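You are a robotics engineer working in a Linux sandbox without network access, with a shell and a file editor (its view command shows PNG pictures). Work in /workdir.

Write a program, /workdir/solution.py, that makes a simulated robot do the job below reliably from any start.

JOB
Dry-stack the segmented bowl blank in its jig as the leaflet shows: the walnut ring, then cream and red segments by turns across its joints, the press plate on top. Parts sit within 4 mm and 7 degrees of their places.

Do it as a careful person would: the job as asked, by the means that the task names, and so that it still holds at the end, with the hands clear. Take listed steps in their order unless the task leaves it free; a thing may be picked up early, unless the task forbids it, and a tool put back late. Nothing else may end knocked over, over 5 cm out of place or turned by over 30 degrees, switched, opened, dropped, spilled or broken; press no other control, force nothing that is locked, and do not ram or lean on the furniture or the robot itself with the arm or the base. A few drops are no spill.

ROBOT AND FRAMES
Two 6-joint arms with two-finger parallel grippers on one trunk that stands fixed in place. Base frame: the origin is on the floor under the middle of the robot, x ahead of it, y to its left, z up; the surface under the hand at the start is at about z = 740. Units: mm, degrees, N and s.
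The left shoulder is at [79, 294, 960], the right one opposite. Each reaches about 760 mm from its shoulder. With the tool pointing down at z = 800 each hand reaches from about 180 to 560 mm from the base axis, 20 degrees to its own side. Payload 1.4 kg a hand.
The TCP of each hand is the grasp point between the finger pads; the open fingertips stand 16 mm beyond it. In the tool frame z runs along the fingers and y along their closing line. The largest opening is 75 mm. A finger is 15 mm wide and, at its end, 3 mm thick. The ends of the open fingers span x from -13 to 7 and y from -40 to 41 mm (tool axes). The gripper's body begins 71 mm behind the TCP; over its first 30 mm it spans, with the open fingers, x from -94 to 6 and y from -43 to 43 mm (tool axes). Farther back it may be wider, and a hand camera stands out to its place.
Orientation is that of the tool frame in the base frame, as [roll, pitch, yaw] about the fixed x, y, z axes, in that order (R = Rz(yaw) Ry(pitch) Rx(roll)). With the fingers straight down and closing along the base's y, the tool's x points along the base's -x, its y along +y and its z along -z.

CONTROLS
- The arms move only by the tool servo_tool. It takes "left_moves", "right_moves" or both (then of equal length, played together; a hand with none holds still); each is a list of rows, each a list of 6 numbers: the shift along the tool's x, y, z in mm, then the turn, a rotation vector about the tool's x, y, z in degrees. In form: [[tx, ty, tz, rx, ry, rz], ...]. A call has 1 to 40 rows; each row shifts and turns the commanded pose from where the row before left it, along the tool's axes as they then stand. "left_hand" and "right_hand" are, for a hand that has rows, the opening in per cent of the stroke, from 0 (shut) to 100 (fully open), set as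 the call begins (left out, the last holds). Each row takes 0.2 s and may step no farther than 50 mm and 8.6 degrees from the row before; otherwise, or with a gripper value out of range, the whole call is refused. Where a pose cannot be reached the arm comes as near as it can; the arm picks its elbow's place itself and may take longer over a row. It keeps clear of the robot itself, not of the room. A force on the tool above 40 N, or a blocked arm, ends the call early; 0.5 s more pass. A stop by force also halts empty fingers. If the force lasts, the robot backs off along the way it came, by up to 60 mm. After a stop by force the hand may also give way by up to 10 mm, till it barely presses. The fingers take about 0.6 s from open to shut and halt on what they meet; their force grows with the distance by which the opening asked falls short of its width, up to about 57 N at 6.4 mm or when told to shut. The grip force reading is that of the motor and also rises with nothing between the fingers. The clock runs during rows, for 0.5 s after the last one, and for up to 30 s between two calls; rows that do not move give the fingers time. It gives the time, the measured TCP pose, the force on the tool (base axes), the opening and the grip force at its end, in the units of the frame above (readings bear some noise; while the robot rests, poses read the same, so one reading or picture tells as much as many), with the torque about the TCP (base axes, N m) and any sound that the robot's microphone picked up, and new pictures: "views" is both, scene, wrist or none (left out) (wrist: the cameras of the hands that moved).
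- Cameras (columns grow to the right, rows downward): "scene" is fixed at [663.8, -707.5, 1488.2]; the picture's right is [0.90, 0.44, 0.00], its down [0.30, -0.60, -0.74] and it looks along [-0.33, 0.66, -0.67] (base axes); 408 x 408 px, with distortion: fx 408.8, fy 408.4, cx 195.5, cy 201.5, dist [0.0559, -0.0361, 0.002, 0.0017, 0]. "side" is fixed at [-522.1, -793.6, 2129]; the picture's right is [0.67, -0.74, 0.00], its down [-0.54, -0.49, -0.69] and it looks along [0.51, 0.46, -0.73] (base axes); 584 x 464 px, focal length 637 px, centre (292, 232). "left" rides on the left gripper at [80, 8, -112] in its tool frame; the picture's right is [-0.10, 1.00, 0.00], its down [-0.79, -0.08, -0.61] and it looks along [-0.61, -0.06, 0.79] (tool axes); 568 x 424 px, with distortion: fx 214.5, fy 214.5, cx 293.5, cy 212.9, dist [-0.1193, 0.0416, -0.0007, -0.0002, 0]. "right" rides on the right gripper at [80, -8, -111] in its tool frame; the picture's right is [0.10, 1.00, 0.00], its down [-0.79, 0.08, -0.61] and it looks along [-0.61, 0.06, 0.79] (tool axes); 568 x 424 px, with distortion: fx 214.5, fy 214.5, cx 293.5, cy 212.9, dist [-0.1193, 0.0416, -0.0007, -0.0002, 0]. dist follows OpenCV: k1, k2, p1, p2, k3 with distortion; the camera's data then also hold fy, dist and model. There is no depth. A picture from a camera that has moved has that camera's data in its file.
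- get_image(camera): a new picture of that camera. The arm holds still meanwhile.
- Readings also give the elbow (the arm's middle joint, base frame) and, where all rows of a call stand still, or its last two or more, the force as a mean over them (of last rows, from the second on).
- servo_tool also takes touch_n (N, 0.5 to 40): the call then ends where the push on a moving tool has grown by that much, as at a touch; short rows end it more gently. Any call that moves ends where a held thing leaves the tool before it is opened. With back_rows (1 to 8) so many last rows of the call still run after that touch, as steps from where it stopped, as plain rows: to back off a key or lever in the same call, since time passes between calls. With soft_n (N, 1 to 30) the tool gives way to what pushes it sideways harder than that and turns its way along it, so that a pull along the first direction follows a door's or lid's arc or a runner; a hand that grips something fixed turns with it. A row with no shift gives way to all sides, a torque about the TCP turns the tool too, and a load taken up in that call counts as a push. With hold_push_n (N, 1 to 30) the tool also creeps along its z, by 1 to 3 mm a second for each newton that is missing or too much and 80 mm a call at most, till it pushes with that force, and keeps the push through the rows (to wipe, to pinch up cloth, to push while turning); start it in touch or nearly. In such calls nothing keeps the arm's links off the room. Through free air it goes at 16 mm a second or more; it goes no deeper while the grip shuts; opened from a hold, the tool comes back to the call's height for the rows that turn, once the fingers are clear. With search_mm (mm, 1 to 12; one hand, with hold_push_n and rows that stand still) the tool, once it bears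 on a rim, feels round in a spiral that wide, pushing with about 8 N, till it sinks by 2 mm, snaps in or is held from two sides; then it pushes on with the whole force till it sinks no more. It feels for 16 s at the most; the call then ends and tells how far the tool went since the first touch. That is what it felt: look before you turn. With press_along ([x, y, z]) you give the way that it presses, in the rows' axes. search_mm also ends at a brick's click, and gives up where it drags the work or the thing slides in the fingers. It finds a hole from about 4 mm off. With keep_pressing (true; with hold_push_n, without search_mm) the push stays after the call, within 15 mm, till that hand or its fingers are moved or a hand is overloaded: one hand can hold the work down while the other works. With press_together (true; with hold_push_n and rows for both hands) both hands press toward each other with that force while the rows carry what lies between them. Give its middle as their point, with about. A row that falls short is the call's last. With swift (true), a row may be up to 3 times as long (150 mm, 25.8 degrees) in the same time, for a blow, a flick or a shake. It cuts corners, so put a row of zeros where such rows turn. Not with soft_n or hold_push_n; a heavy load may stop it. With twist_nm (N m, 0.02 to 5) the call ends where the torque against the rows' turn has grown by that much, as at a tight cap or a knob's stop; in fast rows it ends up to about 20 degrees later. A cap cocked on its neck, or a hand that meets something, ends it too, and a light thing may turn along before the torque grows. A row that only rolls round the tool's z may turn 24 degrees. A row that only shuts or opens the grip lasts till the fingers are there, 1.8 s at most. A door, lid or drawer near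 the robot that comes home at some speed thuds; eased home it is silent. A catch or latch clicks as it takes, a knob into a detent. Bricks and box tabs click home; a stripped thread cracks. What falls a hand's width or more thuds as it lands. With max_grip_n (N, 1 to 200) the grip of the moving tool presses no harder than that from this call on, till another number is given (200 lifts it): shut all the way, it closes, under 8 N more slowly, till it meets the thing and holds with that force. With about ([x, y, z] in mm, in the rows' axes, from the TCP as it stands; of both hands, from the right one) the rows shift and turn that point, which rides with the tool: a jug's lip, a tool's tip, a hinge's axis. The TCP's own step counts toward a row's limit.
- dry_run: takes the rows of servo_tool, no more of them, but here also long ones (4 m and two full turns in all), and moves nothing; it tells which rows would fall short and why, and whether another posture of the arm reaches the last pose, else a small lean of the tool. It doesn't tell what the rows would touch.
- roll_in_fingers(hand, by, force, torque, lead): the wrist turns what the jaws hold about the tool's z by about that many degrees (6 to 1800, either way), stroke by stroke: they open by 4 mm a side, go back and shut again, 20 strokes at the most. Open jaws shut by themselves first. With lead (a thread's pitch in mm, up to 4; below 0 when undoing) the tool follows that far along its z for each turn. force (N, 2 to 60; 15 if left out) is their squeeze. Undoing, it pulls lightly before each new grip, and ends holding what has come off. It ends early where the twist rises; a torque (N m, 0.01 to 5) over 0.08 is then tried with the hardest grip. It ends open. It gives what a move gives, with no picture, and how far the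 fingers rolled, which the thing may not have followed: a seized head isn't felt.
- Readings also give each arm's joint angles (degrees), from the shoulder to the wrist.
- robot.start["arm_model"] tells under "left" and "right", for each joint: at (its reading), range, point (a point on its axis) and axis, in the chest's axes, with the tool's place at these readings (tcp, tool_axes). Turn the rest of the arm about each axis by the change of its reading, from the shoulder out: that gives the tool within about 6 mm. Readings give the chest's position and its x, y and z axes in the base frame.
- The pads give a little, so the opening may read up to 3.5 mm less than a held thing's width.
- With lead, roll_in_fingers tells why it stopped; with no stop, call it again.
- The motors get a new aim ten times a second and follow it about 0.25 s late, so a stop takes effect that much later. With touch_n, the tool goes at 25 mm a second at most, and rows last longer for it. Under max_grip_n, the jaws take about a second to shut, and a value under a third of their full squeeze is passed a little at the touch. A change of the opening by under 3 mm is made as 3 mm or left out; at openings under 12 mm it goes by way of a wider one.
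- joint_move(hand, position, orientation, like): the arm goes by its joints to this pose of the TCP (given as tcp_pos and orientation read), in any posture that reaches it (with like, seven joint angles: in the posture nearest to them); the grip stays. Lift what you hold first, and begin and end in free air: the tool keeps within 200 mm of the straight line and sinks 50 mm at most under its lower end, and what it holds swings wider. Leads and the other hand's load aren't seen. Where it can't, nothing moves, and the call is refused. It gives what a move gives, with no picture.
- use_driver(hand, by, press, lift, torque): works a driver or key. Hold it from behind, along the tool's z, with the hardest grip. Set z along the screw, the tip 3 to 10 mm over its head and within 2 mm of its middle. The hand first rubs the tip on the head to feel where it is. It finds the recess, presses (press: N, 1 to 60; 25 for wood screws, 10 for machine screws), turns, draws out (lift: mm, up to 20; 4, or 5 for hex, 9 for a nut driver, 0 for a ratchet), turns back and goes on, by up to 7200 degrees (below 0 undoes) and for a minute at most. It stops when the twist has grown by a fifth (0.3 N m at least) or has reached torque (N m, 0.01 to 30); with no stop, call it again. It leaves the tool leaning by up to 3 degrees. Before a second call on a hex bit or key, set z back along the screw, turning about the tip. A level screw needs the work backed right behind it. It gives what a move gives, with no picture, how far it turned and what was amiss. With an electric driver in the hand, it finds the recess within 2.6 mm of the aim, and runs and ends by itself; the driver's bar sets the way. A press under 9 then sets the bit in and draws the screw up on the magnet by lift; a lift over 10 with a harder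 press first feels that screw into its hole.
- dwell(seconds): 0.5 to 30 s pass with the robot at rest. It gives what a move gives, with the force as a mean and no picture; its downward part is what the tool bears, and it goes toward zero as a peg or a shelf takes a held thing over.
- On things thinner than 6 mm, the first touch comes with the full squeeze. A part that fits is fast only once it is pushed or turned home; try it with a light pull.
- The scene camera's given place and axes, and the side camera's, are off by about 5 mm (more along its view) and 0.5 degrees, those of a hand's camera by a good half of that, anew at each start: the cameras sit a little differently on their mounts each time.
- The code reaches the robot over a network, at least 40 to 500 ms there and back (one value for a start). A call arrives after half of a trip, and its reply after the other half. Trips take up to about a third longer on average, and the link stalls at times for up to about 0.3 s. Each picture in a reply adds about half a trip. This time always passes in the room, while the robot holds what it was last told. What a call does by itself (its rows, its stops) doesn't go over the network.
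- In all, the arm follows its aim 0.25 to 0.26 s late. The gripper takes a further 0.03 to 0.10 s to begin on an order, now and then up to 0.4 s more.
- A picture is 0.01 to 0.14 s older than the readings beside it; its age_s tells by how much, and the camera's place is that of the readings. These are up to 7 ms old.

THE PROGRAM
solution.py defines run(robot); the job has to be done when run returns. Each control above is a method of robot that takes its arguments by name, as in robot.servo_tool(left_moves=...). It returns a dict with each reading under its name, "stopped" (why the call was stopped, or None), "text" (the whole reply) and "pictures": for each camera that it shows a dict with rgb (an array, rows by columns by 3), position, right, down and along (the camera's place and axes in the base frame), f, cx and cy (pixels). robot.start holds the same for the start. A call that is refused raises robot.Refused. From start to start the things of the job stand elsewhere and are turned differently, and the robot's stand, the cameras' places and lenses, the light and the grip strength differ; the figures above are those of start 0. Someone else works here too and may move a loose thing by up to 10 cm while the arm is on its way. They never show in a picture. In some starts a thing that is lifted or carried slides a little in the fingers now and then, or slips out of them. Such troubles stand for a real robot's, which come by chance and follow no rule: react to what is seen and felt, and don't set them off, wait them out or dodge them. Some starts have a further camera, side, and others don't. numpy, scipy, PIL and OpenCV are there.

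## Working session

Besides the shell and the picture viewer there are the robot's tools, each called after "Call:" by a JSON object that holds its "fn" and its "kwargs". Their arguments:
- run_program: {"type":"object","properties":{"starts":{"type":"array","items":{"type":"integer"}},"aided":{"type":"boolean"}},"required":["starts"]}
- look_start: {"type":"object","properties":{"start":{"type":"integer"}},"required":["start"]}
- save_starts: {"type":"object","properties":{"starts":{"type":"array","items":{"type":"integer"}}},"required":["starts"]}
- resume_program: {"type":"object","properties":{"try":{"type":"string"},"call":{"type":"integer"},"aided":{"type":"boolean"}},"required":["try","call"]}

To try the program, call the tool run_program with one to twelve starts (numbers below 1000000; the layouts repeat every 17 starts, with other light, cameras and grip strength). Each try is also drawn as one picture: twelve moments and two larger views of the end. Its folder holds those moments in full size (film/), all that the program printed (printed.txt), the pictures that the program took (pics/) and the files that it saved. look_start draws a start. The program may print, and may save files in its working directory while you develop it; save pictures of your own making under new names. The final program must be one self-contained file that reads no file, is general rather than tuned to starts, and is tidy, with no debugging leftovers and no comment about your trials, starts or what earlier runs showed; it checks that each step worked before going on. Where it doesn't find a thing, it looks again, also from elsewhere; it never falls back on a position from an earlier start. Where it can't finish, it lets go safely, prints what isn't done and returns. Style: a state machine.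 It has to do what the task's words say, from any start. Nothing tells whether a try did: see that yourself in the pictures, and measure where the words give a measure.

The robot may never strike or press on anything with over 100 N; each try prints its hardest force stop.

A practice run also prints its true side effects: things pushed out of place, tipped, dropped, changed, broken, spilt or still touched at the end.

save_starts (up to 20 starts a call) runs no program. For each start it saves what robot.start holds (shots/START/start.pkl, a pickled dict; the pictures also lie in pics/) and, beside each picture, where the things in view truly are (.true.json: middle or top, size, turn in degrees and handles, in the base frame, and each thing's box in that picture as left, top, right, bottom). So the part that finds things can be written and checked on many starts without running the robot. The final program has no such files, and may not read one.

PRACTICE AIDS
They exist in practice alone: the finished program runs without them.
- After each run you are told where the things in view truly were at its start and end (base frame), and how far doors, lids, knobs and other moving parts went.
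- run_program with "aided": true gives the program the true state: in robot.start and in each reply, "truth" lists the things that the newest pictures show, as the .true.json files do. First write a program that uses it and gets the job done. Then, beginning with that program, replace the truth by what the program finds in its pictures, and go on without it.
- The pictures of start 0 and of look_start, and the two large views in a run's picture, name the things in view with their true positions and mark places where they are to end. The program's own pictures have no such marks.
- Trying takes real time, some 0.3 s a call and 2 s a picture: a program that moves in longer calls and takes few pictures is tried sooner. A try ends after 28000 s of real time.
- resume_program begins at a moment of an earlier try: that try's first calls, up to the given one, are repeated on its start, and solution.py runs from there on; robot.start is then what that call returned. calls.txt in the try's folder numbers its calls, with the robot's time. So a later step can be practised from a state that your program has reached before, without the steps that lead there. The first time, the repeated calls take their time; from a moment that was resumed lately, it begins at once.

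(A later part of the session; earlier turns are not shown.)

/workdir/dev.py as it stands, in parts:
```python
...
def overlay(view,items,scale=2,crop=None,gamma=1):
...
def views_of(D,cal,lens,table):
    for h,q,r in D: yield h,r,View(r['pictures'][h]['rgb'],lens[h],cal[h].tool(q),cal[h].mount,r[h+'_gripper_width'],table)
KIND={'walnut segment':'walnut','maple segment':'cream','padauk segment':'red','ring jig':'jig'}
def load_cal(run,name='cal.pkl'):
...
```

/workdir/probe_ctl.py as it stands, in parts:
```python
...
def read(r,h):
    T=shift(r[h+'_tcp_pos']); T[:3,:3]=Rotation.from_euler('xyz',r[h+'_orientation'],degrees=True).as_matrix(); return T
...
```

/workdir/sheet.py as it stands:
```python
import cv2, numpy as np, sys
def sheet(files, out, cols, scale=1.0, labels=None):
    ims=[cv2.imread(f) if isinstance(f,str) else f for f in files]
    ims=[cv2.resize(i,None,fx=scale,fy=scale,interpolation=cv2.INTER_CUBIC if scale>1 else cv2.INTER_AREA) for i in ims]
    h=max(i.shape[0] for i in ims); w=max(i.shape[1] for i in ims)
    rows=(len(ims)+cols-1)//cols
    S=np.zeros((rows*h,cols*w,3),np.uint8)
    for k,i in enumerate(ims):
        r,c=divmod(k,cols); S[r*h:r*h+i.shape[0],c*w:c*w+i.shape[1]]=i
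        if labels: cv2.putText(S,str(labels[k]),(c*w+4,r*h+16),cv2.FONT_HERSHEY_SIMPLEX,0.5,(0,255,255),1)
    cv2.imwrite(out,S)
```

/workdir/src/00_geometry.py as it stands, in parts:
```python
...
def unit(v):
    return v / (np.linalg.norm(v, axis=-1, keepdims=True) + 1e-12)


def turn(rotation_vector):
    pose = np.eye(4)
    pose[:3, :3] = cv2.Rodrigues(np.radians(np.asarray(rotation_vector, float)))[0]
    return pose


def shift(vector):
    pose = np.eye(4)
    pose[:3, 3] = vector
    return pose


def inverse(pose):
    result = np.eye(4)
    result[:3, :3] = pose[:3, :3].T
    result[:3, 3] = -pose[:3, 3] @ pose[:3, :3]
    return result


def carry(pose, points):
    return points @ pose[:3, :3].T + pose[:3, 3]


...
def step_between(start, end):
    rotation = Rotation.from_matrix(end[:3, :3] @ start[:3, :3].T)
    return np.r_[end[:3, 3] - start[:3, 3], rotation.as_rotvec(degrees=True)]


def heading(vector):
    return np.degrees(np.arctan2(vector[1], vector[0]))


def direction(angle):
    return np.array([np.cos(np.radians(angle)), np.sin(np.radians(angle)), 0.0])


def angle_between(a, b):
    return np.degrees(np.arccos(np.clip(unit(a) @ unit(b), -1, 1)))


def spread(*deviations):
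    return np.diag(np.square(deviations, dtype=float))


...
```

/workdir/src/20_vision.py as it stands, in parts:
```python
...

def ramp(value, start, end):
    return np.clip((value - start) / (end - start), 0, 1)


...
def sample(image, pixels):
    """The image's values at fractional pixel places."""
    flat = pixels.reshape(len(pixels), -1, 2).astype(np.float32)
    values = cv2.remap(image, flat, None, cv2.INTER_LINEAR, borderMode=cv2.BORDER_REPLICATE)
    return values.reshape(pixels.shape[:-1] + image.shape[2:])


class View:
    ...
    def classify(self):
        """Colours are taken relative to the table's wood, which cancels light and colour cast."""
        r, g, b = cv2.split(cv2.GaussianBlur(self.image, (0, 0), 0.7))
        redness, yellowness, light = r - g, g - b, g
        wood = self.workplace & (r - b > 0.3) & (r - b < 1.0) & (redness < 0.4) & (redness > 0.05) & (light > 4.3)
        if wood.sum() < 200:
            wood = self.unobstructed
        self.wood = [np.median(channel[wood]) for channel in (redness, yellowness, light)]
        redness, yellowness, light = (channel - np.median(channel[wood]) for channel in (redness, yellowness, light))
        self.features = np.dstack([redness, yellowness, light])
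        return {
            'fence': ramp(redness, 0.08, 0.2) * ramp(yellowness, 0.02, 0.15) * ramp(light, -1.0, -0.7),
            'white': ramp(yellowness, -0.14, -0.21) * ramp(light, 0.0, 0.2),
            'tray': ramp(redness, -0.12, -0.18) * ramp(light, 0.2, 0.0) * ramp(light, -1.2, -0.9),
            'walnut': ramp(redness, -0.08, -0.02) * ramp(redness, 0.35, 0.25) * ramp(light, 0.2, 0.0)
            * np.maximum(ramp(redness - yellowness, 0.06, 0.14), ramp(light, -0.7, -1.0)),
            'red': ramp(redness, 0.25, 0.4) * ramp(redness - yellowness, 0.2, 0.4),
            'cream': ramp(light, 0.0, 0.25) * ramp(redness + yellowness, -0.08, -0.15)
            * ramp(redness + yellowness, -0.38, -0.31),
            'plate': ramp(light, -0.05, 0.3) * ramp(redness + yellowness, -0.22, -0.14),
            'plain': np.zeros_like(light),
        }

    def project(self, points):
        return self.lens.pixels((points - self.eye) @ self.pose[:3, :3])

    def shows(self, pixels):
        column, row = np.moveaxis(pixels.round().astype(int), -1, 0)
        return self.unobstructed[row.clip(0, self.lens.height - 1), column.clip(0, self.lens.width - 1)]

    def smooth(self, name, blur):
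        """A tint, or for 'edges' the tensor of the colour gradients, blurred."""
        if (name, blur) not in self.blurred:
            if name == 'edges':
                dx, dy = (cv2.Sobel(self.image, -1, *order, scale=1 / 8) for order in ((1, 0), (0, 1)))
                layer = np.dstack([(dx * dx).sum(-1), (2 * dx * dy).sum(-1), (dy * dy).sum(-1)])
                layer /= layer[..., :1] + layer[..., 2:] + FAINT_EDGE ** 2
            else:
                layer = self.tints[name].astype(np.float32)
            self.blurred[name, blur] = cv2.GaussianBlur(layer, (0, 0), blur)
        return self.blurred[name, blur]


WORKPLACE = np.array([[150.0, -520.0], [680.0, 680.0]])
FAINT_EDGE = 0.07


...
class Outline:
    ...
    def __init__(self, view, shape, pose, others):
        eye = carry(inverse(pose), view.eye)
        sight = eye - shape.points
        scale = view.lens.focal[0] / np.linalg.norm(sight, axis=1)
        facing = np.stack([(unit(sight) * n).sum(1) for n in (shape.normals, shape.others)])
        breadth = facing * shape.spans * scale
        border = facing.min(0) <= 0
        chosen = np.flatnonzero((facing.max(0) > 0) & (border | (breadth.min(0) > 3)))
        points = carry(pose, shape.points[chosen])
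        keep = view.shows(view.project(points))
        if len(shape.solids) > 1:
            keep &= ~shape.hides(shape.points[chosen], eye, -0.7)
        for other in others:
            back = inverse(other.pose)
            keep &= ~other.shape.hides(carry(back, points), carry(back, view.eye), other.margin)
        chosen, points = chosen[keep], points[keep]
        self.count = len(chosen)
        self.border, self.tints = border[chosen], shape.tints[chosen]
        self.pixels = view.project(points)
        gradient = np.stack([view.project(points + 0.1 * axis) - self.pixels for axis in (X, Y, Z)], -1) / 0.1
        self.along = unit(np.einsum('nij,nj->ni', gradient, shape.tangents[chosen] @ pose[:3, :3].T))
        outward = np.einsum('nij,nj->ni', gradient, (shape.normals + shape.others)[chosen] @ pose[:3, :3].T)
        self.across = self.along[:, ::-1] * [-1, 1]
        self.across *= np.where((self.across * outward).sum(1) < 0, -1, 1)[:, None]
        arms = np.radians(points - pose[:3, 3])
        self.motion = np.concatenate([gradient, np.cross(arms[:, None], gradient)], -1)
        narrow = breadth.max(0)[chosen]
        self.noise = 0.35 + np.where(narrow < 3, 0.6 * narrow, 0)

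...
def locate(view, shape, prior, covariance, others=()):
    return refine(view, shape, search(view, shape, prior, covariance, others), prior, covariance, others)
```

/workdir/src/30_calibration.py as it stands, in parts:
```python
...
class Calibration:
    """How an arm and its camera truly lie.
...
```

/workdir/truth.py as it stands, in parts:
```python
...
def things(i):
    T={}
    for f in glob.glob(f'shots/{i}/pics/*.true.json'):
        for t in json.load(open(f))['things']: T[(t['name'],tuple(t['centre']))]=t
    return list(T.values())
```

```bash
cd /workdir; cat > src/25_finding.py <<'E'


# ---------------------------------------------------------- finding things

class Thing:
    def __init__(self, kind, pose, merit=0.0, shape=None):
        self.kind, self.pose, self.merit = kind, pose, merit
        self.shape = shape or SHAPES[kind]

    @property
    def position(self):
        return self.pose[:3, 3]

    @property
    def tilt(self):
        return angle_between(self.pose[:3, 2], Z)

    @property
    def corners(self):
        return carry(self.pose, self.shape.corners)

    def distance(self, points):
        return self.shape.distance(carry(inverse(self.pose), points))

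    def gap(self, point):
        """The level distance from its middle to a point."""
        return np.hypot(*(self.position - point)[:2])


def disc(radius):
    return cv2.getStructuringElement(cv2.MORPH_ELLIPSE, (2 * radius + 1,) * 2)


def silhouette(view, solids):
    mask = np.zeros(view.unobstructed.shape, np.uint8)
    for corners in solids:
        if ((corners - view.eye) @ view.pose[:3, 2]).min() > 10:
            cv2.fillConvexPoly(mask, cv2.convexHull((16 * view.project(corners)).astype(np.int32)), 1, shift=4)
    return mask


def resting_turns():
    """The ways in which a segment may lie: flat, propped on something, or upright."""
    rests = [np.eye(4), turn(90 * X), turn(-90 * X), turn(90 * X) @ turn(112.5 * Z)]
    rests += [turn(tilt * direction(axis)) for tilt in (17, 30) for axis in range(0, 360, 45)]
    return np.array([turn(yaw * Z) @ rest for rest in rests for yaw in range(0, 360, 10)])


RESTING_TURNS = resting_turns()
LIES_FLAT = RESTING_TURNS[:, 2, 2] > 0.999
COMPASS = np.array([direction(angle)[:2] for angle in range(0, 360, 15)])
SEGMENT_FACES = np.array([[0, 1, 2, 3], [4, 5, 6, 7], [0, 1, 4, 5], [2, 3, 6, 7], [0, 3, 4, 7], [1, 2, 5, 6]])
CONVINCING = 0.6


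def coloured_corners(kind, corners):
    """The corners of what shows in a segment's colour; of a cream one that is the upper face alone."""
    if kind != 'cream':
        return corners
    top = SEGMENT_FACES[corners[..., SEGMENT_FACES, 2].mean(-1).argmax(-1)]
    return np.take_along_axis(corners, top[..., None], -2)


def likely_poses(view, kind, rays, height):
    """The poses of a segment whose outlines best match that of a patch of colour."""
    sight = unit(unit(rays).mean(0))
    centre = view.eye + sight * (height - view.eye[2]) / sight[2]
    across = unit(np.cross(sight, view.pose[:3, 1]))
    screen = np.array([across, np.cross(sight, across)])

    def extents(lines):
        flat = lines @ screen.T * (np.linalg.norm(centre - view.eye) / (lines @ sight))[..., None]
        return (flat @ COMPASS.T).max(-2)

    corners = coloured_corners(kind, np.einsum('bij,cj->bci', RESTING_TURNS[:, :3, :3], SHAPES[kind].corners))
    miss = extents(rays) - extents(centre + corners - view.eye)
    offsets = 2 * miss @ COMPASS / len(COMPASS)
    miss -= offsets @ COMPASS.T
    cost = np.hypot(miss.std(1), 0.35 * miss.mean(1)) - 0.5 * LIES_FLAT
    poses = []
    for best in np.argsort(cost)[:60]:
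        line = centre + offsets[best] @ screen - view.eye
        pose = shift(view.eye + line * (height - view.eye[2]) / line[2]) @ RESTING_TURNS[best]
        if cost[best] < min(3.2, cost.min() + 1.2) and all(
                np.linalg.norm(step_between(other, pose)[3:]) > 22 for other in poses):
            poses.append(pose)
    return poses[:5]


def judge(view, kind, fit, others):
    """The segment as fitted, with a merit for how well its edges and its colour explain the picture."""
    segment = Thing(kind, fit.pose if fit.pose[2, 2] >= 0 else fit.pose @ turn(180 * Y))
    open_to_view = view.unobstructed & (silhouette(view, [thing.corners for thing in others if thing.kind == kind]) == 0)
    body = silhouette(view, [coloured_corners(kind, segment.corners)])
    inside = (cv2.erode(body, disc(1)) > 0) & open_to_view
    around = (cv2.dilate(body, disc(4)) > cv2.dilate(body, disc(1))) & open_to_view
    if inside.sum() > 20 and around.any():
        colour = view.tints[kind][inside].mean() - 0.5 * view.tints[kind][around].mean()
        segment.merit = fit.support * colour - 0.07 * ramp(segment.tilt, 4, 10)
    return segment


def lie_doubt(pose, level, height):
    """How far a segment may be off this pose; one that seems to lie flat is taken to."""
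    tilt = 0.7 if pose[2, 2] > 0.997 else 5.0
    return spread(level, level, height, tilt, tilt, 6)


def guess_segments(view, kind, known=(), near=None, within=np.inf):
    """Every fair reading of the patches of one colour as segments, but for the known things."""
    mask = (view.tints[kind] > 0.5) & view.workplace
    mask &= cv2.dilate(silhouette(view, [thing.corners for thing in known if thing.kind == kind]), disc(2)) == 0
    mask = cv2.morphologyEx(mask.astype(np.uint8), cv2.MORPH_OPEN, disc(2))
    guesses = []
    for contour in cv2.findContours(mask, cv2.RETR_EXTERNAL, cv2.CHAIN_APPROX_SIMPLE)[0]:
        column, row = contour[:, 0].T
        if cv2.contourArea(contour) < 80 or (near is not None and np.linalg.norm(
                view.ground[row, column, :2] - near[:2], axis=1).min() > within):
            continue
        for pose in likely_poses(view, kind, view.lens.rays[row, column] @ view.pose[:3, :3].T, view.table + 17):
            sight = (pose[:3, 3] - view.eye) / (pose[2, 3] - view.eye[2])
            doubt = lie_doubt(pose, 2, 1)
            doubt[:3, :3] += 6 ** 2 * np.outer(sight, sight)
            guesses.append(judge(view, kind, locate(view, SHAPES[kind], pose, doubt, known), known))
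    return [guess for guess in guesses if guess.merit > CONVINCING]


def cross_check(views, guess, known):
    """The guess refined by all the views that show its place well; its merit is their mean."""
    pose, doubt, merits = guess.pose, lie_doubt(guess.pose, 4, 4), []
    for view in sorted(views, key=lambda view: np.linalg.norm(view.eye - guess.position)):
        if len(merits) < 4 and view.shows_all(guess.corners):
            fit = locate(view, guess.shape, pose, doubt, known)
            merits.append(judge(view, guess.kind, fit, known).merit)
            if merits[-1] > CONVINCING:
                pose, doubt = fit.pose, fit.covariance + lie_doubt(pose, 4, 4) / 9
    return Thing(guess.kind, pose, np.sum(merits) / (len(merits) + 0.2))


def find_segments(views, kind, known=(), near=None, within=np.inf):
    """The segments of one kind that the views agree on, the surest first."""
    guesses = [guess for view in views for guess in guess_segments(view, kind, known, near, within)]
    distinct, found = [], []
    for guess in sorted(guesses, key=lambda guess: -guess.merit):
        if not any(other.gap(guess.position) < 14 and np.linalg.norm(step_between(other.pose, guess.pose)[3:]) < 14
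                   for other in distinct):
            distinct.append(guess)
    if len(views) > 1:
        distinct = [cross_check(views, guess, known) for guess in distinct]
    for segment in sorted(distinct, key=lambda segment: -segment.merit):
        if segment.merit > CONVINCING and all(other.gap(segment.position) > 20 for other in found):
            found.append(segment)
    return found
E
python - <<'E'
s=open('/workdir/src/20_vision.py').read()
s=s.replace("carry(back, view.eye), other.margin)","carry(back, view.eye), 0.5)")
s=s.replace("    def smooth(self","""    def shows_all(self, points):
        return ((points - self.eye) @ self.pose[:3, 2]).min() > 10 and self.shows(self.project(points)).all()

    def smooth(self""")
open('/workdir/src/20_vision.py','w').write(s)
E
cat > find0.py <<'E'
from dev import *
import sys
for st in map(int,sys.argv[1:]):
    D,cal,lens,table=load_cal(f'008_start{st}')
    n={'left':0,'right':0}; TT={}; V=[]
    for h,q,r in D:
        for t in r['truth']:
            if t['name']!='ring jig': TT[tuple(t['centre'])]=t
    for h,r,v in views_of(D,cal,lens,table):
        n[h]+=1
        if 5<n[h]<=9: V.append(v)
    out=f'{st}:'; E=[]
    for kind in('walnut','cream','red'):
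        t0=time.time(); F=find_segments(V,kind); dt=time.time()-t0; out+=f' {kind} {len(F)} ({dt:.0f}s) m>{min(f.merit for f in F):.2f}'
        for f in F:
            c=[t for t in TT.values() if KIND[t['name']]==kind]; t=min(c,key=lambda t:np.linalg.norm(t['centre']-f.position))
            e=f.position-t['centre']; ey=(heading(f.pose[:3,0])-t['yaw'])%360-180
            if np.linalg.norm(e)>6 or abs(ey)>6 or abs(f.tilt-t['tilt'])>6: out+=f'\n     {kind} m{f.merit:.2f} {f.position.round()} {e.round()} yaw{ey:.0f} tilt{f.tilt:.0f}/{t["tilt"]}\n'
            else: E.append([*e,ey,f.tilt-t['tilt']])
    print(out,np.mean(E,0),np.std(E,0))
E
export OMP_NUM_THREADS=1; (python find0.py 1 4 7 9 & python find0.py 10 11 13 14; wait)
```

```text
1: walnut 7 (5s) m>0.77 cream 4 (2s) m>0.87 red 4 (3s) m>0.83
     red m0.89 [ 471. -264.  757.] [ 43. -82.  -1.] yaw28 tilt1/0
 [-0.18  0.   -1.92 -0.15  0.67] [1.14 0.97 0.77 0.5  0.4 ]
4: walnut 8 (5s) m>0.81 cream 4 (1s) m>0.72 red 4 (3s) m>0.82
     red m0.90 [ 441. -233.  758.] [ 29. -60.  -0.] yaw49 tilt0/0
 [-0.13  1.15 -0.11  0.17  0.62] [1.61 0.81 1.17 0.52 0.4 ]
7: walnut 8 (5s) m>0.73 cream 4 (1s) m>0.81 red 4 (4s) m>0.83
     red m0.90 [ 497. -254.  748.] [-14. -90. -10.] yaw-147 tilt0/0
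 [-0.52  0.92 -2.07 -0.36  0.92] [1.58 1.03 0.65 1.43 0.8 ]
9: walnut 8 (4s) m>0.73
     walnut m0.83 [228. 450. 750.] [-2.  2. -8.] yaw0 tilt0/0

     walnut m0.75 [190. 366. 747.] [ -3.  -2. -11.] yaw1 tilt0/0
 cream 4 (1s) m>0.82 red 4 (2s) m>0.73
     red m0.85 [ 448. -188.  756.] [ 79. -33.  -2.] yaw-46 tilt1/0

     red m0.73 [ 183. -209.  747.] [ -1. -11.  -9.] yaw-0 tilt22/22
 [-0.51  0.26 -1.37  0.38  0.62] [0.98 1.55 1.14 0.93 0.33]
10: walnut 7 (8s) m>0.80 cream 4 (2s) m>0.88 red 4 (4s) m>0.81
     red m0.90 [ 539. -369.  755.] [98. 43.  6.] yaw-176 tilt2/0
 [ 0.72 -0.52 -0.78 -0.09  0.85] [1.61 1.19 1.2  0.6  0.59]
11: walnut 8 (5s) m>0.75
     walnut m0.75 [336. 597. 753.] [ 4.  4. -3.] yaw-1 tilt26/28
 cream 2 (1s) m>0.69 red 4 (2s) m>0.82
     red m0.86 [ 511. -138.  754.] [49. 60. -4.] yaw36 tilt1/0

     red m0.82 [ 259. -104.  752.] [-3.  1. -1.] yaw180 tilt90/90
 [ 0.98  0.1  -1.99 -0.67  0.73] [2.   1.83 0.78 0.57 0.47]
13: walnut 8 (7s) m>0.79 cream 4 (2s) m>0.81 red 4 (3s) m>0.76
     red m0.76 [ 583. -343.  756.] [114. -64.  -2.] yaw126 tilt0/0
 [ 0.09 -1.47 -1.2  -0.52  1.53] [2.34 1.42 1.66 0.84 1.17]
14: walnut 8 (5s) m>0.76 cream 4 (2s) m>0.81 red 4 (3s) m>0.83
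     red m0.87 [ 517. -235.  757.] [56. 39. -1.] yaw-91 tilt1/0

     red m0.83 [ 283. -352.  754.] [-6. -1. -1.] yaw0 tilt20/20
 [-0.35 -0.5  -0.51 -0.8   0.74] [1.93 0.99 0.55 0.44 0.51]
```

```bash
cd /workdir; cat > find2.py <<'E'
from dev import *
ims=[]
for st,kind in((1,'walnut'),(10,'walnut'),(11,'cream')):
    D,cal,lens,table=load_cal(f'008_start{st}')
    n={'left':0,'right':0}; TT={}; V=[]
    for h,q,r in D:
        for t in r['truth']:
            if t['name']!='ring jig': TT[tuple(t['centre'])]=t
    for h,r,v in views_of(D,cal,lens,table):
        n[h]+=1
        if 5<n[h]<=9: V.append(v)
    F=find_segments(V,kind)
    for t in TT.values():
        if KIND[t['name']]==kind and min(f.gap(np.array(t['centre'])) for f in F)>15:
            print(st,t['centre'],t['tilt']); c=np.array(t['centre']); row=[]
            for v in V:
                if v.shows_all(c[None]) and np.linalg.norm(v.eye-c)<480:
                    G=[g for g in guess_segments(v,kind) if g.gap(c)<25]; print('   ',[(round(g.merit,2),round(g.tilt)) for g in G])
                    im=overlay(v,[],2,(v.project(c),45)); o=np.clip(v.project(c).round().astype(int)-45,0,[568-90,424-90])
                    m=cv2.resize((v.tints[kind]*255).astype(np.uint8)[o[1]:o[1]+90,o[0]:o[0]+90],None,fx=2,fy=2)
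                    row+=[im,cv2.cvtColor(m,8)]
            ims+=(row+[np.zeros((180,180,3),np.uint8)]*6)[:6]
sheet(ims,'v/t.png',6)
E
python find2.py
```

```text
1 [210.0, 308.0, 752.0] 90
    [(np.float64(0.85), 90), (np.float64(0.85), 90), (np.float64(0.85), 90)]
10 [299.0, 167.0, 754.0] 25
    [(np.float64(0.77), 0), (np.float64(0.66), 33), (np.float64(0.8), 30), (np.float64(0.7), 29)]
    []
    []
11 [394.0, -47.0, 758.0] 0
    [(np.float64(0.98), 0)]
    [(np.float64(0.98), 0)]
    []
    []
11 [458.0, -45.0, 758.0] 0
    [(np.float64(1.0), 0), (np.float64(0.81), 21)]
    [(np.float64(0.95), 0)]
    []
```

View /workdir/v/t.png

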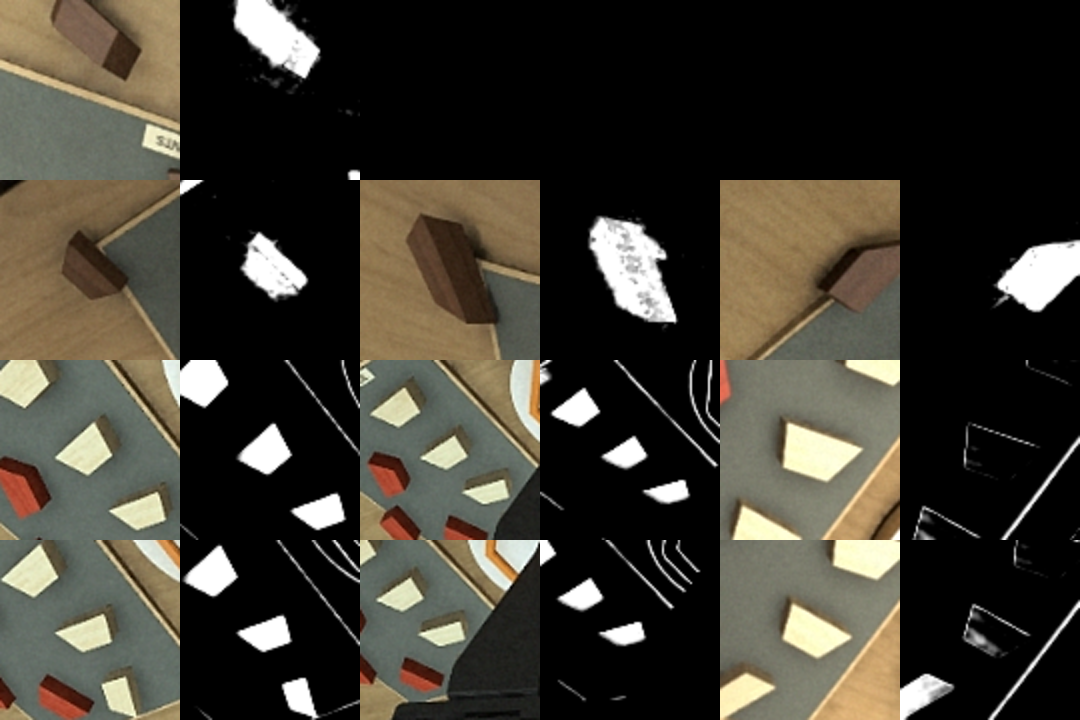

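```bash
cd /workdir; cat > tint2.py <<'E'
from dev import *
for st in (11,10,7,13,14,4,9,1):
  D,cal,lens,table=load_cal(f'008_start{st}')
  A={}
  for h,r,v in views_of(D,cal,lens,table):
    def add(name,P):
        if v.shows_all(P): px=v.project(P); A.setdefault((name,h),[]).append(np.r_[np.median(sample(v.features,px),0),np.exp(np.median(sample(v.image,px),0))-12])
    for t in r['truth']:
        c=np.array(t['centre'])
        if np.linalg.norm(c-v.eye)>400: continue
        if t['name']=='maple segment': add('cream',np.array([c+9*Z]*2))
        if t['name']=='ring jig': add('white',np.array([c-13.5*Z+40*direction(a) for a in (150,180,210)]))
  for k in sorted(A):
    a=np.array(A[k]); i=a[:,4].argmax()
    if a[i,3]>225: print(st,k,a[i])
D,cal,lens,table=load_cal('008_start10')
V=[v for h,r,v in views_of([d for d in D if d[0]=='left'][5:9],cal,lens,table)]
c=np.array([299,167,754.])
for v in V[:2]:
    p=v.project(c).round().astype(int); print(p)
v=V[1]; p=v.project(c).round().astype(int); print(v.features[p[1]-8,p[0]-20:p[0]+26:3].T)
E
python tint2.py
```

```text
11 ('cream', 'left') [ -0.13  -0.16   0.5  235.13 237.71 200.47]
11 ('cream', 'right') [ -0.21  -0.15   0.53 254.75 255.   199.49]
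11 ('white', 'left') [ -0.18  -0.31   0.57 231.57 246.44 242.19]
11 ('white', 'right') [ -0.21  -0.36   0.56 254.22 253.49 248.91]
7 ('cream', 'left') [ -0.09  -0.11   0.54 230.   211.06 179.94]
7 ('cream', 'right') [ -0.16  -0.12   0.59 254.98 247.75 209.75]
7 ('white', 'right') [ -0.16  -0.26   0.59 244.58 237.16 232.92]
13 ('cream', 'left') [ -0.11  -0.11   0.52 245.55 215.93 163.44]
13 ('cream', 'right') [ -0.17  -0.13   0.6  255.   238.06 184.31]
13 ('white', 'left') [ -0.17  -0.27   0.58 242.99 226.6  201.87]
13 ('white', 'right') [ -0.17  -0.25   0.57 247.5  229.46 205.49]
14 ('white', 'left') [ -0.17  -0.24   0.68 239.29 224.81 203.34]
4 ('cream', 'left') [ -0.17  -0.11   0.55 253.   240.97 184.75]
4 ('cream', 'right') [ -0.1   -0.11   0.6  243.62 225.61 174.95]
4 ('white', 'left') [ -0.22  -0.26   0.64 253.94 253.33 229.03]
9 ('cream', 'right') [ -0.13  -0.13   0.7  241.47 230.53 191.03]
1 ('cream', 'left') [ -0.13  -0.14   0.55 252.51 245.54 200.37]
1 ('cream', 'right') [ -0.15  -0.15   0.57 249.43 239.23 193.64]
1 ('white', 'left') [ -0.18  -0.29   0.58 248.55 254.81 242.4 ]
1 ('white', 'right') [ -0.17  -0.26   0.53 250.16 244.26 222.57]
[244   1]
[278 137]
[[-0.02 -0.    0.    0.09  0.08  0.12  0.15  0.12  0.13 -0.06 -0.19 -0.21 -0.23 -0.19 -0.21 -0.21]
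 [-0.04 -0.05 -0.06 -0.06 -0.09 -0.05 -0.    0.01  0.02 -0.12 -0.26 -0.25 -0.25 -0.25 -0.23 -0.24]
 [-0.05 -0.15 -0.22 -0.51 -0.52 -0.73 -1.02 -1.03 -1.14 -0.62 -0.49 -0.43 -0.36 -0.32 -0.33 -0.32]]
```

```bash
cd /workdir; python - <<'E'
s=open('src/20_vision.py').read()
a=s.index("            'white'"); b=s.index("            'plate'")
s=s[:a]+"""            'white': ramp(yellowness, -0.17, -0.23) * ramp(light, 0.0, 0.2),
            'tray': ramp(redness, -0.12, -0.18) * ramp(light, 0.2, 0.0) * ramp(light, -1.2, -0.9),
            'walnut': ramp(redness, -0.06, 0.0) * ramp(redness, 0.35, 0.25) * ramp(light, 0.2, 0.0) * np.maximum(
                ramp(redness - yellowness, 0.06, 0.13), ramp(light, -0.7, -1.0) * ramp(redness, 0.0, 0.06)),
            'red': ramp(redness, 0.25, 0.4) * ramp(redness - yellowness, 0.2, 0.4),
            'cream': ramp(light, 0.0, 0.25) * ramp(redness + yellowness, -0.08, -0.15) * ramp(yellowness, -0.24, -0.19),
"""+s[b:]
open('src/20_vision.py','w').write(s)
s=open('src/25_finding.py').read()
s=s.replace("    return Thing(guess.kind, pose, np.sum(merits) / (len(merits) + 0.2))","    return Thing(guess.kind, pose, np.maximum([guess.merit, *merits], 0.35).mean())")
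open('src/25_finding.py','w').write(s)
E
export OMP_NUM_THREADS=1; (python find0.py 1 4 7 9 & python find0.py 10 11 13 14; wait) | grep -v '^$' | grep -v 'red m0.* tilt[0-2]/0'
```

```text
1: walnut 8 (5s) m>0.86 cream 5 (2s) m>0.62
     cream m0.62 [ 253. -144.  746.] [-42.  -5. -12.] yaw173 tilt84/0
 red 4 (3s) m>0.92
 [-0.13 -0.01 -1.74  0.    0.63] [1.13 0.93 1.01 0.74 0.4 ]
4: walnut 8 (5s) m>0.85 cream 4 (1s) m>0.84 red 4 (2s) m>0.87
 [-0.13  1.07 -0.25  0.35  0.57] [1.8  0.78 1.09 0.59 0.35]
7: walnut 8 (4s) m>0.80 cream 4 (1s) m>0.90 red 4 (3s) m>0.88
 [-0.58  0.78 -1.93 -0.32  0.74] [1.5  1.13 0.68 1.38 0.43]
9: walnut 8 (3s) m>0.81
     walnut m0.99 [228. 450. 750.] [-2.  2. -8.] yaw0 tilt0/0
     walnut m0.90 [190. 366. 747.] [ -3.  -2. -11.] yaw1 tilt0/0
 cream 4 (1s) m>0.90 red 4 (2s) m>0.88
     red m0.88 [ 183. -209.  747.] [ -1. -11.  -9.] yaw-0 tilt22/22
 [-0.41  0.28 -1.49  0.54  0.64] [0.9  1.55 1.34 1.05 0.35]
10: walnut 8 (6s) m>0.80 cream 4 (2s) m>0.92 red 4 (4s) m>0.87
 [ 0.69 -0.41 -0.79 -0.08  0.78] [1.55 1.2  1.17 0.58 0.61]
11: walnut 8 (5s) m>0.84
     walnut m0.84 [336. 597. 753.] [ 4.  4. -3.] yaw-1 tilt26/28
 cream 4 (1s) m>0.87 red 4 (2s) m>0.88
 [ 0.33  0.09 -1.86 -0.52  0.49] [2.24 1.62 0.77 0.61 0.34]
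13: walnut 8 (6s) m>0.84 cream 4 (2s) m>0.87 red 4 (3s) m>0.82
 [ 0.12 -1.42 -1.25 -0.58  1.46] [2.35 1.45 1.67 0.9  1.21]
14: walnut 8 (5s) m>0.81 cream 4 (2s) m>0.87 red 4 (3s) m>0.89
     red m0.89 [ 283. -352.  754.] [-6. -1. -1.] yaw0 tilt20/20
 [-0.37 -0.48 -0.48 -0.81  0.73] [1.91 0.97 0.46 0.43 0.52]
```

```bash
cd /workdir; python - <<'E'
s=open('src/20_vision.py').read()
s=s.replace("            'plain': np.zeros_like(light),","""            'table': ramp(np.hypot(redness, yellowness), 0.09, 0.05) * ramp(np.abs(light), 0.6, 0.45),
            'plain': np.zeros_like(light),""")
s=s.replace("    def smooth(self","""    def overhead(self, layer, height):
        \"\"\"A layer of the picture as seen from above on a level plane, and where that is in view.\"\"\"
        points = np.dstack([GRID, np.full(GRID.shape[:2], height)])
        pixels = self.project(points)
        return sample(layer, pixels), self.shows(pixels) & (unit(points - self.eye) @ self.pose[:3, 2] > 0.4)

    def smooth(self""")
s=s.replace("FAINT_EDGE = 0.07\n","")
s=s.replace("WORKPLACE = np.array([[150.0, -520.0], [680.0, 680.0]])\n\n","")
s=s.replace("def ramp(","""WORKPLACE = np.array([[130.0, -560.0], [720.0, 700.0]])
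CELL = 3.0
GRID = np.dstack(np.meshgrid(*(np.arange(low, high, CELL) for low, high in WORKPLACE.T), indexing='ij'))
FAINT_EDGE = 0.07


def ramp(""")
s=s.replace("\n\n\n\n","\n\n\n")
open('src/20_vision.py','w').write(s)
E
cat >> src/25_finding.py <<'E'


KERNEL = CELL * np.dstack(np.meshgrid(*[np.arange(-36, 37)] * 2, indexing='ij'))
KERNEL_RADIUS = np.linalg.norm(KERNEL, axis=-1)


def ring_mean(layer, seen, inner, outer, weights=1.0):
    """For each cell, the layer's mean on a ring about it; what isn't seen counts for a little against."""
    ring = (KERNEL_RADIUS >= inner) & (KERNEL_RADIUS <= outer)
    total, share = (cv2.filter2D(image.astype(np.float32), -1, (kernel / ring.sum()).astype(np.float32),
                                 borderType=cv2.BORDER_CONSTANT)
                    for image, kernel in ((layer * seen, ring * weights), (seen, ring)))
    return total / (share + 0.25)


def peaks(score, count=3):
    for _ in range(count):
        place = GRID[np.unravel_index(score.argmax(), score.shape)]
        yield place
        score = np.where(np.linalg.norm(GRID - place, axis=-1) < 40, score.min(), score)


def find_jig(view, yaw=0.0, load=()):
    """The fit of the jig wherever it stands, turned as near to `yaw` as may be; `load` rides on it."""
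    floor = view.table + JIG_HEIGHT
    fence, seen = view.overhead(view.tints['fence'], floor + FENCE_HEIGHT)
    white, _ = view.overhead(view.tints['white'], floor)
    score = ring_mean(fence, seen, 57, 72) + ring_mean(white, seen, 72, 84) - ring_mean(white, seen, 92, 106)
    fits = []
    for place, extra in itertools.product(peaks(score), (0, -15, 15)):
        pose = shift([*place, floor]) @ turn((yaw + extra) * Z)
        others = [Thing(thing.kind, pose @ thing.pose) for thing in load]
        fits.append(locate(view, SHAPES['jig'], pose, spread(8, 8, 8, 3, 3, 6), others))
    best = max(fits, key=lambda fit: fit.support * min(fit.count, 90))
    if best.support < 0.7 or best.count < 45:
        return None
    best.pose = best.pose @ turn(-45 * round(step_between(turn(yaw * Z), best.pose)[5] / 45) * Z)
    return best


def judge_plate(view, fit):
    top = view.project(carry(fit.pose, np.array([42 * direction(a) + PLATE_HEIGHT * Z for a in range(0, 360, 10)])))
    shown = view.shows(top)
    colour = sample(view.tints['plate'], top)[shown].mean() if fit.count > 30 and shown.any() else 0.0
    return Thing('plate', fit.pose, fit.support * ramp(colour, 0.0, 0.5))


def find_plates(views):
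    """The plate, found by its round edge, as a list of one or none."""
    guesses = []
    for view in views:
        height = view.table + TRAY_HEIGHT
        light, seen = view.overhead(cv2.GaussianBlur(view.image.mean(-1), (0, 0), 1), height + PLATE_HEIGHT)
        slope = np.dstack(np.gradient(light))
        slope /= np.linalg.norm(slope, axis=-1, keepdims=True) + 0.04
        score = -sum(ring_mean(slope[..., k], seen, 56, 64, unit(KERNEL)[..., k]) for k in (0, 1))
        for place in peaks(score):
            fit = locate(view, SHAPES['plate'], shift([*place, height]), spread(5, 5, 5, 2, 2, 0.1))
            guesses.append((judge_plate(view, fit), fit.count))
    plate = max(guesses, key=lambda guess: guess[0].merit * min(guess[1], 80))[0]
    return [plate] if plate.merit > CONVINCING else []


class Ground:
    """A map of the trays and of how far each place is from anything but bare table."""

    def __init__(self, views, table):
        self.table = table
        tray, bare = (self.vote(views, tint, height) for tint, height in (('tray', TRAY_HEIGHT), ('table', 0)))
        tray = cv2.morphologyEx(cv2.morphologyEx(tray, cv2.MORPH_OPEN, disc(1)), cv2.MORPH_CLOSE, disc(14))
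        self.tray = cv2.dilate(tray, disc(2))
        self.room = CELL * cv2.distanceTransform(cv2.medianBlur(bare, 5) * (1 - self.tray), cv2.DIST_L2, 5)

    def vote(self, views, tint, height):
        votes = 0.0
        for view in views:
            layer, seen = view.overhead(view.tints[tint], self.table + height)
            votes += seen * (layer - 0.5) / (np.sum((GRID - view.eye[:2]) ** 2, -1) + 200 ** 2) ** 2
        return (votes > 0).astype(np.uint8)

    def distance(self, points):
        cells = ((points[..., :2] - WORKPLACE[0]) / CELL).round().astype(int).clip(0, np.array(self.tray.shape) - 1)
        return points[..., 2] - self.table - TRAY_HEIGHT * self.tray[cells[..., 0], cells[..., 1]]
E
cat > find3.py <<'E'
from dev import *
ims=[]
for st in (1,4,7,9,10,11,13,14):
    D,cal,lens,table=load_cal(f'008_start{st}')
    n={'left':0,'right':0}; V=[]; o=''
    raw={h:Calibration(c.side,c.given_mount) for h,c in cal.items()}
    for h,r,v in views_of(D,raw,lens,740):
        n[h]+=1
        if n[h]<=5:
            f=find_jig(v); J=[t for t in r['truth'] if t['name']=='ring jig']
            o+=' --' if f is None else ' %d/%.0f'%(f.count,np.linalg.norm(f.pose[:2,3]-J[0]['centre'][:2]) if J else -1)
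    n={'left':0,'right':0}
    for h,r,v in views_of(D,cal,lens,table):
        n[h]+=1
        if n[h]<=9: V.append(v)
    t0=time.time(); P=find_plates(V); print(st,o,[(p.position.round(),round(p.merit,2),round(p.tilt,1)) for p in P],round(time.time()-t0,1))
    G=Ground(V,table); im=np.dstack([G.tray*200,(G.room*3).clip(0,255),(G.room>45)*255]).astype(np.uint8); ims.append(im[::-1,::-1].copy())
sheet(ims,'v/t.png',2)
E
python find3.py
```

```text
1  146/6 165/4 154/3 156/4 130/3 60/22 164/19 160/12 154/21 146/15 [(array([482., 458., 744.]), np.float64(0.99), np.float64(0.2))] 2.7
4  151/7 162/7 140/7 125/9 82/11 93/4 166/3 122/5 140/6 102/4 [(array([493., 433., 747.]), np.float64(1.0), np.float64(0.5))] 2.5
7  138/12 165/5 156/8 156/2 125/3 -- 144/13 166/9 162/14 123/7 [(array([498., 507., 744.]), np.float64(0.99), np.float64(0.2))] 2.7
9  168/29 159/21 153/22 166/21 139/19 96/24 166/20 156/16 163/23 117/21 [(array([408., 500., 747.]), np.float64(0.97), np.float64(0.5))] 2.5
10  153/13 165/9 157/12 156/4 139/7 166/6 166/3 156/4 156/2 129/6 [(array([516., 366., 747.]), np.float64(1.0), np.float64(0.3))] 2.4
11  149/10 165/8 160/7 156/9 129/10 66/24 162/3 161/4 156/5 136/11 [(array([538., 500., 745.]), np.float64(1.0), np.float64(0.3))] 2.2
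13  106/19 149/9 162/4 151/6 168/2 67/5 142/3 155/3 161/2 165/4 [(array([592., 379., 748.]), np.float64(1.0), np.float64(0.2))] 2.3
14  138/16 166/11 156/11 157/8 116/8 60/20 155/9 157/3 155/6 136/2 [(array([490., 417., 749.]), np.float64(0.99), np.float64(0.3))] 2.4
```

View /workdir/v/t.png

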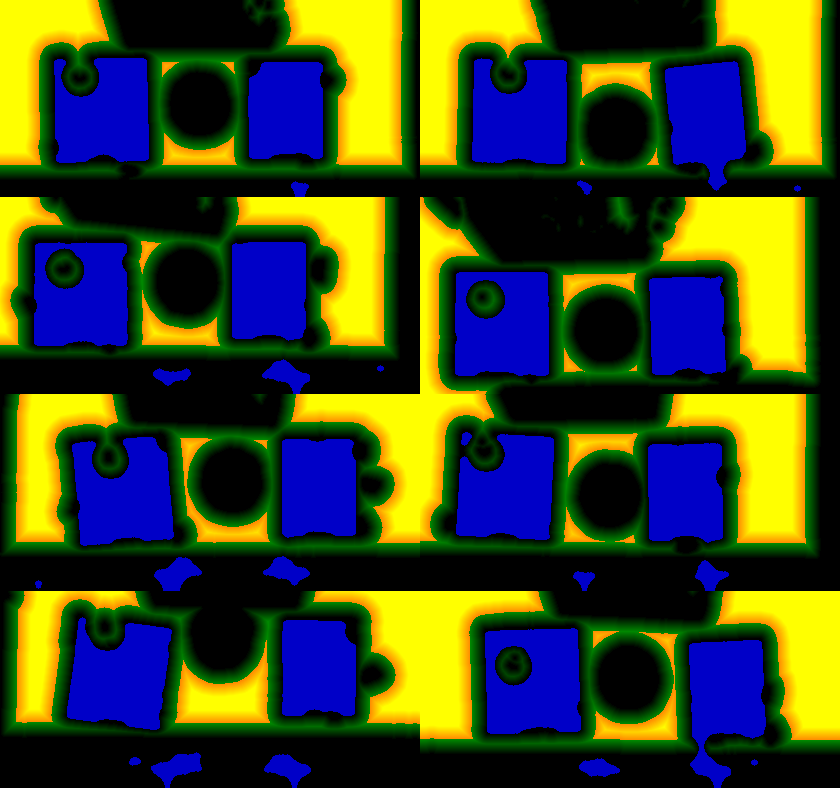

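```bash
cd /workdir; cat > board.py <<'E'
from dev import *
S=pickle.load(open('shots/0/start.pkl','rb'))
for h in('left','right'): print(h,[j['range'] for j in S['arm_model'][h]['joints']] if 'joints' in S['arm_model'][h] else S['arm_model'][h])
sift=cv2.SIFT_create(contrastThreshold=.02)
for st in (1,4,9,10,13):
    D,cal,lens,table=load_cal(f'008_start{st}')
    V=[]
    for h,r,v in views_of(D,cal,lens,table):
        m=cv2.morphologyEx((v.tints['white']>.5).astype(np.uint8),cv2.MORPH_CLOSE,disc(12))*v.unobstructed
        g=cv2.cvtColor(r['pictures'][h]['rgb'],cv2.COLOR_RGB2GRAY); g=cv2.resize(g,None,fx=2,fy=2); k,d=sift.detectAndCompute(g,cv2.resize(m.astype(np.uint8),None,fx=2,fy=2))
        if len(k)>10: V.append((v,unit(sample(v.lens.rays.astype(np.float32),np.array([x.pt for x in k])/2-.25)@v.pose[:3,:3].T),d))
        J=[t for t in r['truth'] if t['name']=='ring jig'] or J
    P=[]
    for (a,ra,da),(b,rb,db) in itertools.combinations(V,2):
        for m,n in cv2.BFMatcher().knnMatch(da,db,2):
            if m.distance<.7*n.distance:
                u,w=ra[m.queryIdx],rb[m.trainIdx]
                if angle_between(u,w)<12: continue
                t=np.linalg.lstsq(np.c_[u,-w],b.eye-a.eye,rcond=None)[0]; p,q=a.eye+t[0]*u,b.eye+t[1]*w
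                if np.linalg.norm(p-q)<3 and t.min()>0 and p[0]>J[0]['centre'][0]+60 and p[0]<800 and p[2]>745: P.append(p)
    P=np.array(P); best=None; rng=np.random.default_rng(0)
    for _ in range(500):
        s=P[rng.choice(len(P),3,False)]; n=unit(np.cross(s[1]-s[0],s[2]-s[0])); i=np.abs((P-s[0])@n)<3
        if np.linalg.norm(n)>.5 and (best is None or i.sum()>best.sum()): best=i
    Q=P[best]; c=Q.mean(0); n=np.linalg.svd(Q-c)[2][2]; n*=-np.sign(n[0])
    y=J[0]['centre'][1]; print(st,J[0]['centre'],len(Q),'n',n,'foot x',round(c[0]-(n[1]*(y-c[1])+n[2]*(740-c[2]))/n[0]),Q.min(0).round(),Q.max(0).round())
E
python board.py; grep -n "def vantage" -A14 runs/008_start7/solution.py | head -40
```

```text
left {'at': [17.95, 15.9, 0.0, 90.04, 74.0, 90.28, 17.41], 'range': [[-148.0, 173.0], [-88.0, 118.0], [0.0, 0.0], [2.0, 175.0], [-88.0, 88.0], [2.0, 178.0], [-118.0, 118.0]], 'point': [[60.0, 300.0, -40.9], [79.0, 293.8, 0.0], [79.0, 293.8, 0.0], [147.8, 271.5, 253.9], [387.6, 193.8, 244.3], [425.3, 181.6, 170.4], [387.8, 194.0, 135.0]], 'axis': [[0.0, 0.0, -1.0], [0.3082, 0.9513, 0.0], [0.0, 0.0, 0.0], [0.3082, 0.9513, 0.0], [0.3082, 0.9513, 0.0], [0.9513, -0.3082, 0.0012], [-0.0026, -0.0042, 1.0]], 'slides': [False, False, False, False, False, False, False], 'tcp': [344.1, 194.9, 3.9], 'tool_axes': [[-1.0, 0.0095, -0.0026], [0.0095, 0.9999, 0.0043], [0.0026, 0.0042, -1.0]]}
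right {'at': [-31.91, 5.68, 0.0, 89.99, 84.37, 90.62, -31.25], 'range': [[-148.0, 173.0], [-88.0, 118.0], [0.0, 0.0], [2.0, 175.0], [-88.0, 88.0], [2.0, 178.0], [-118.0, 118.0]], 'point': [[60.0, -300.0, -40.9], [77.0, -310.5, 0.0], [77.0, -310.5, 0.0], [99.2, -324.4, 262.7], [311.2, -456.3, 298.2], [344.6, -477.2, 224.2], [310.9, -456.6, 188.9]], 'axis': [[0.0, 0.0, 1.0], [0.5285, 0.8489, 0.0], [0.0, 0.0, 0.0], [0.5285, 0.8489, 0.0], [0.5285, 0.8489, 0.0], [-0.8489, 0.5285, 0.0007], [-0.0063, -0.0088, -0.9999]], 'slides': [False, False, False, False, False, False, False], 'tcp': [266.1, -457.3, 58.2], 'tool_axes': [[-0.9999, 0.0114, 0.0062], [0.0113, 0.9999, -0.0089], [-0.0063, -0.0088, -0.9999]]}
1 [401.0, 99.0, 779.0] 1455 n [-0.87 -0.01  0.49] foot x 577 [ 577. -105.  745.] [719. 310. 995.]
4 [327.0, 107.0, 779.0] 873 n [-0.87 -0.04  0.5 ] foot x 569 [ 568. -146.  745.] [ 718.  274. 1005.]
9 [316.0, 142.0, 779.0] 798 n [-0.86 -0.03  0.51] foot x 528 [527.  29. 748.] [ 681.  431. 1001.]
10 [452.0, 3.0, 779.0] 365 n [-0.87  0.03  0.5 ] foot x 624 [ 623. -124.  746.] [774. 290. 996.]
13 [570.0, 34.0, 779.0] 368 n [-0.85  0.02  0.52] foot x 670 [ 673. -188.  746.] [796. 221. 938.]
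```

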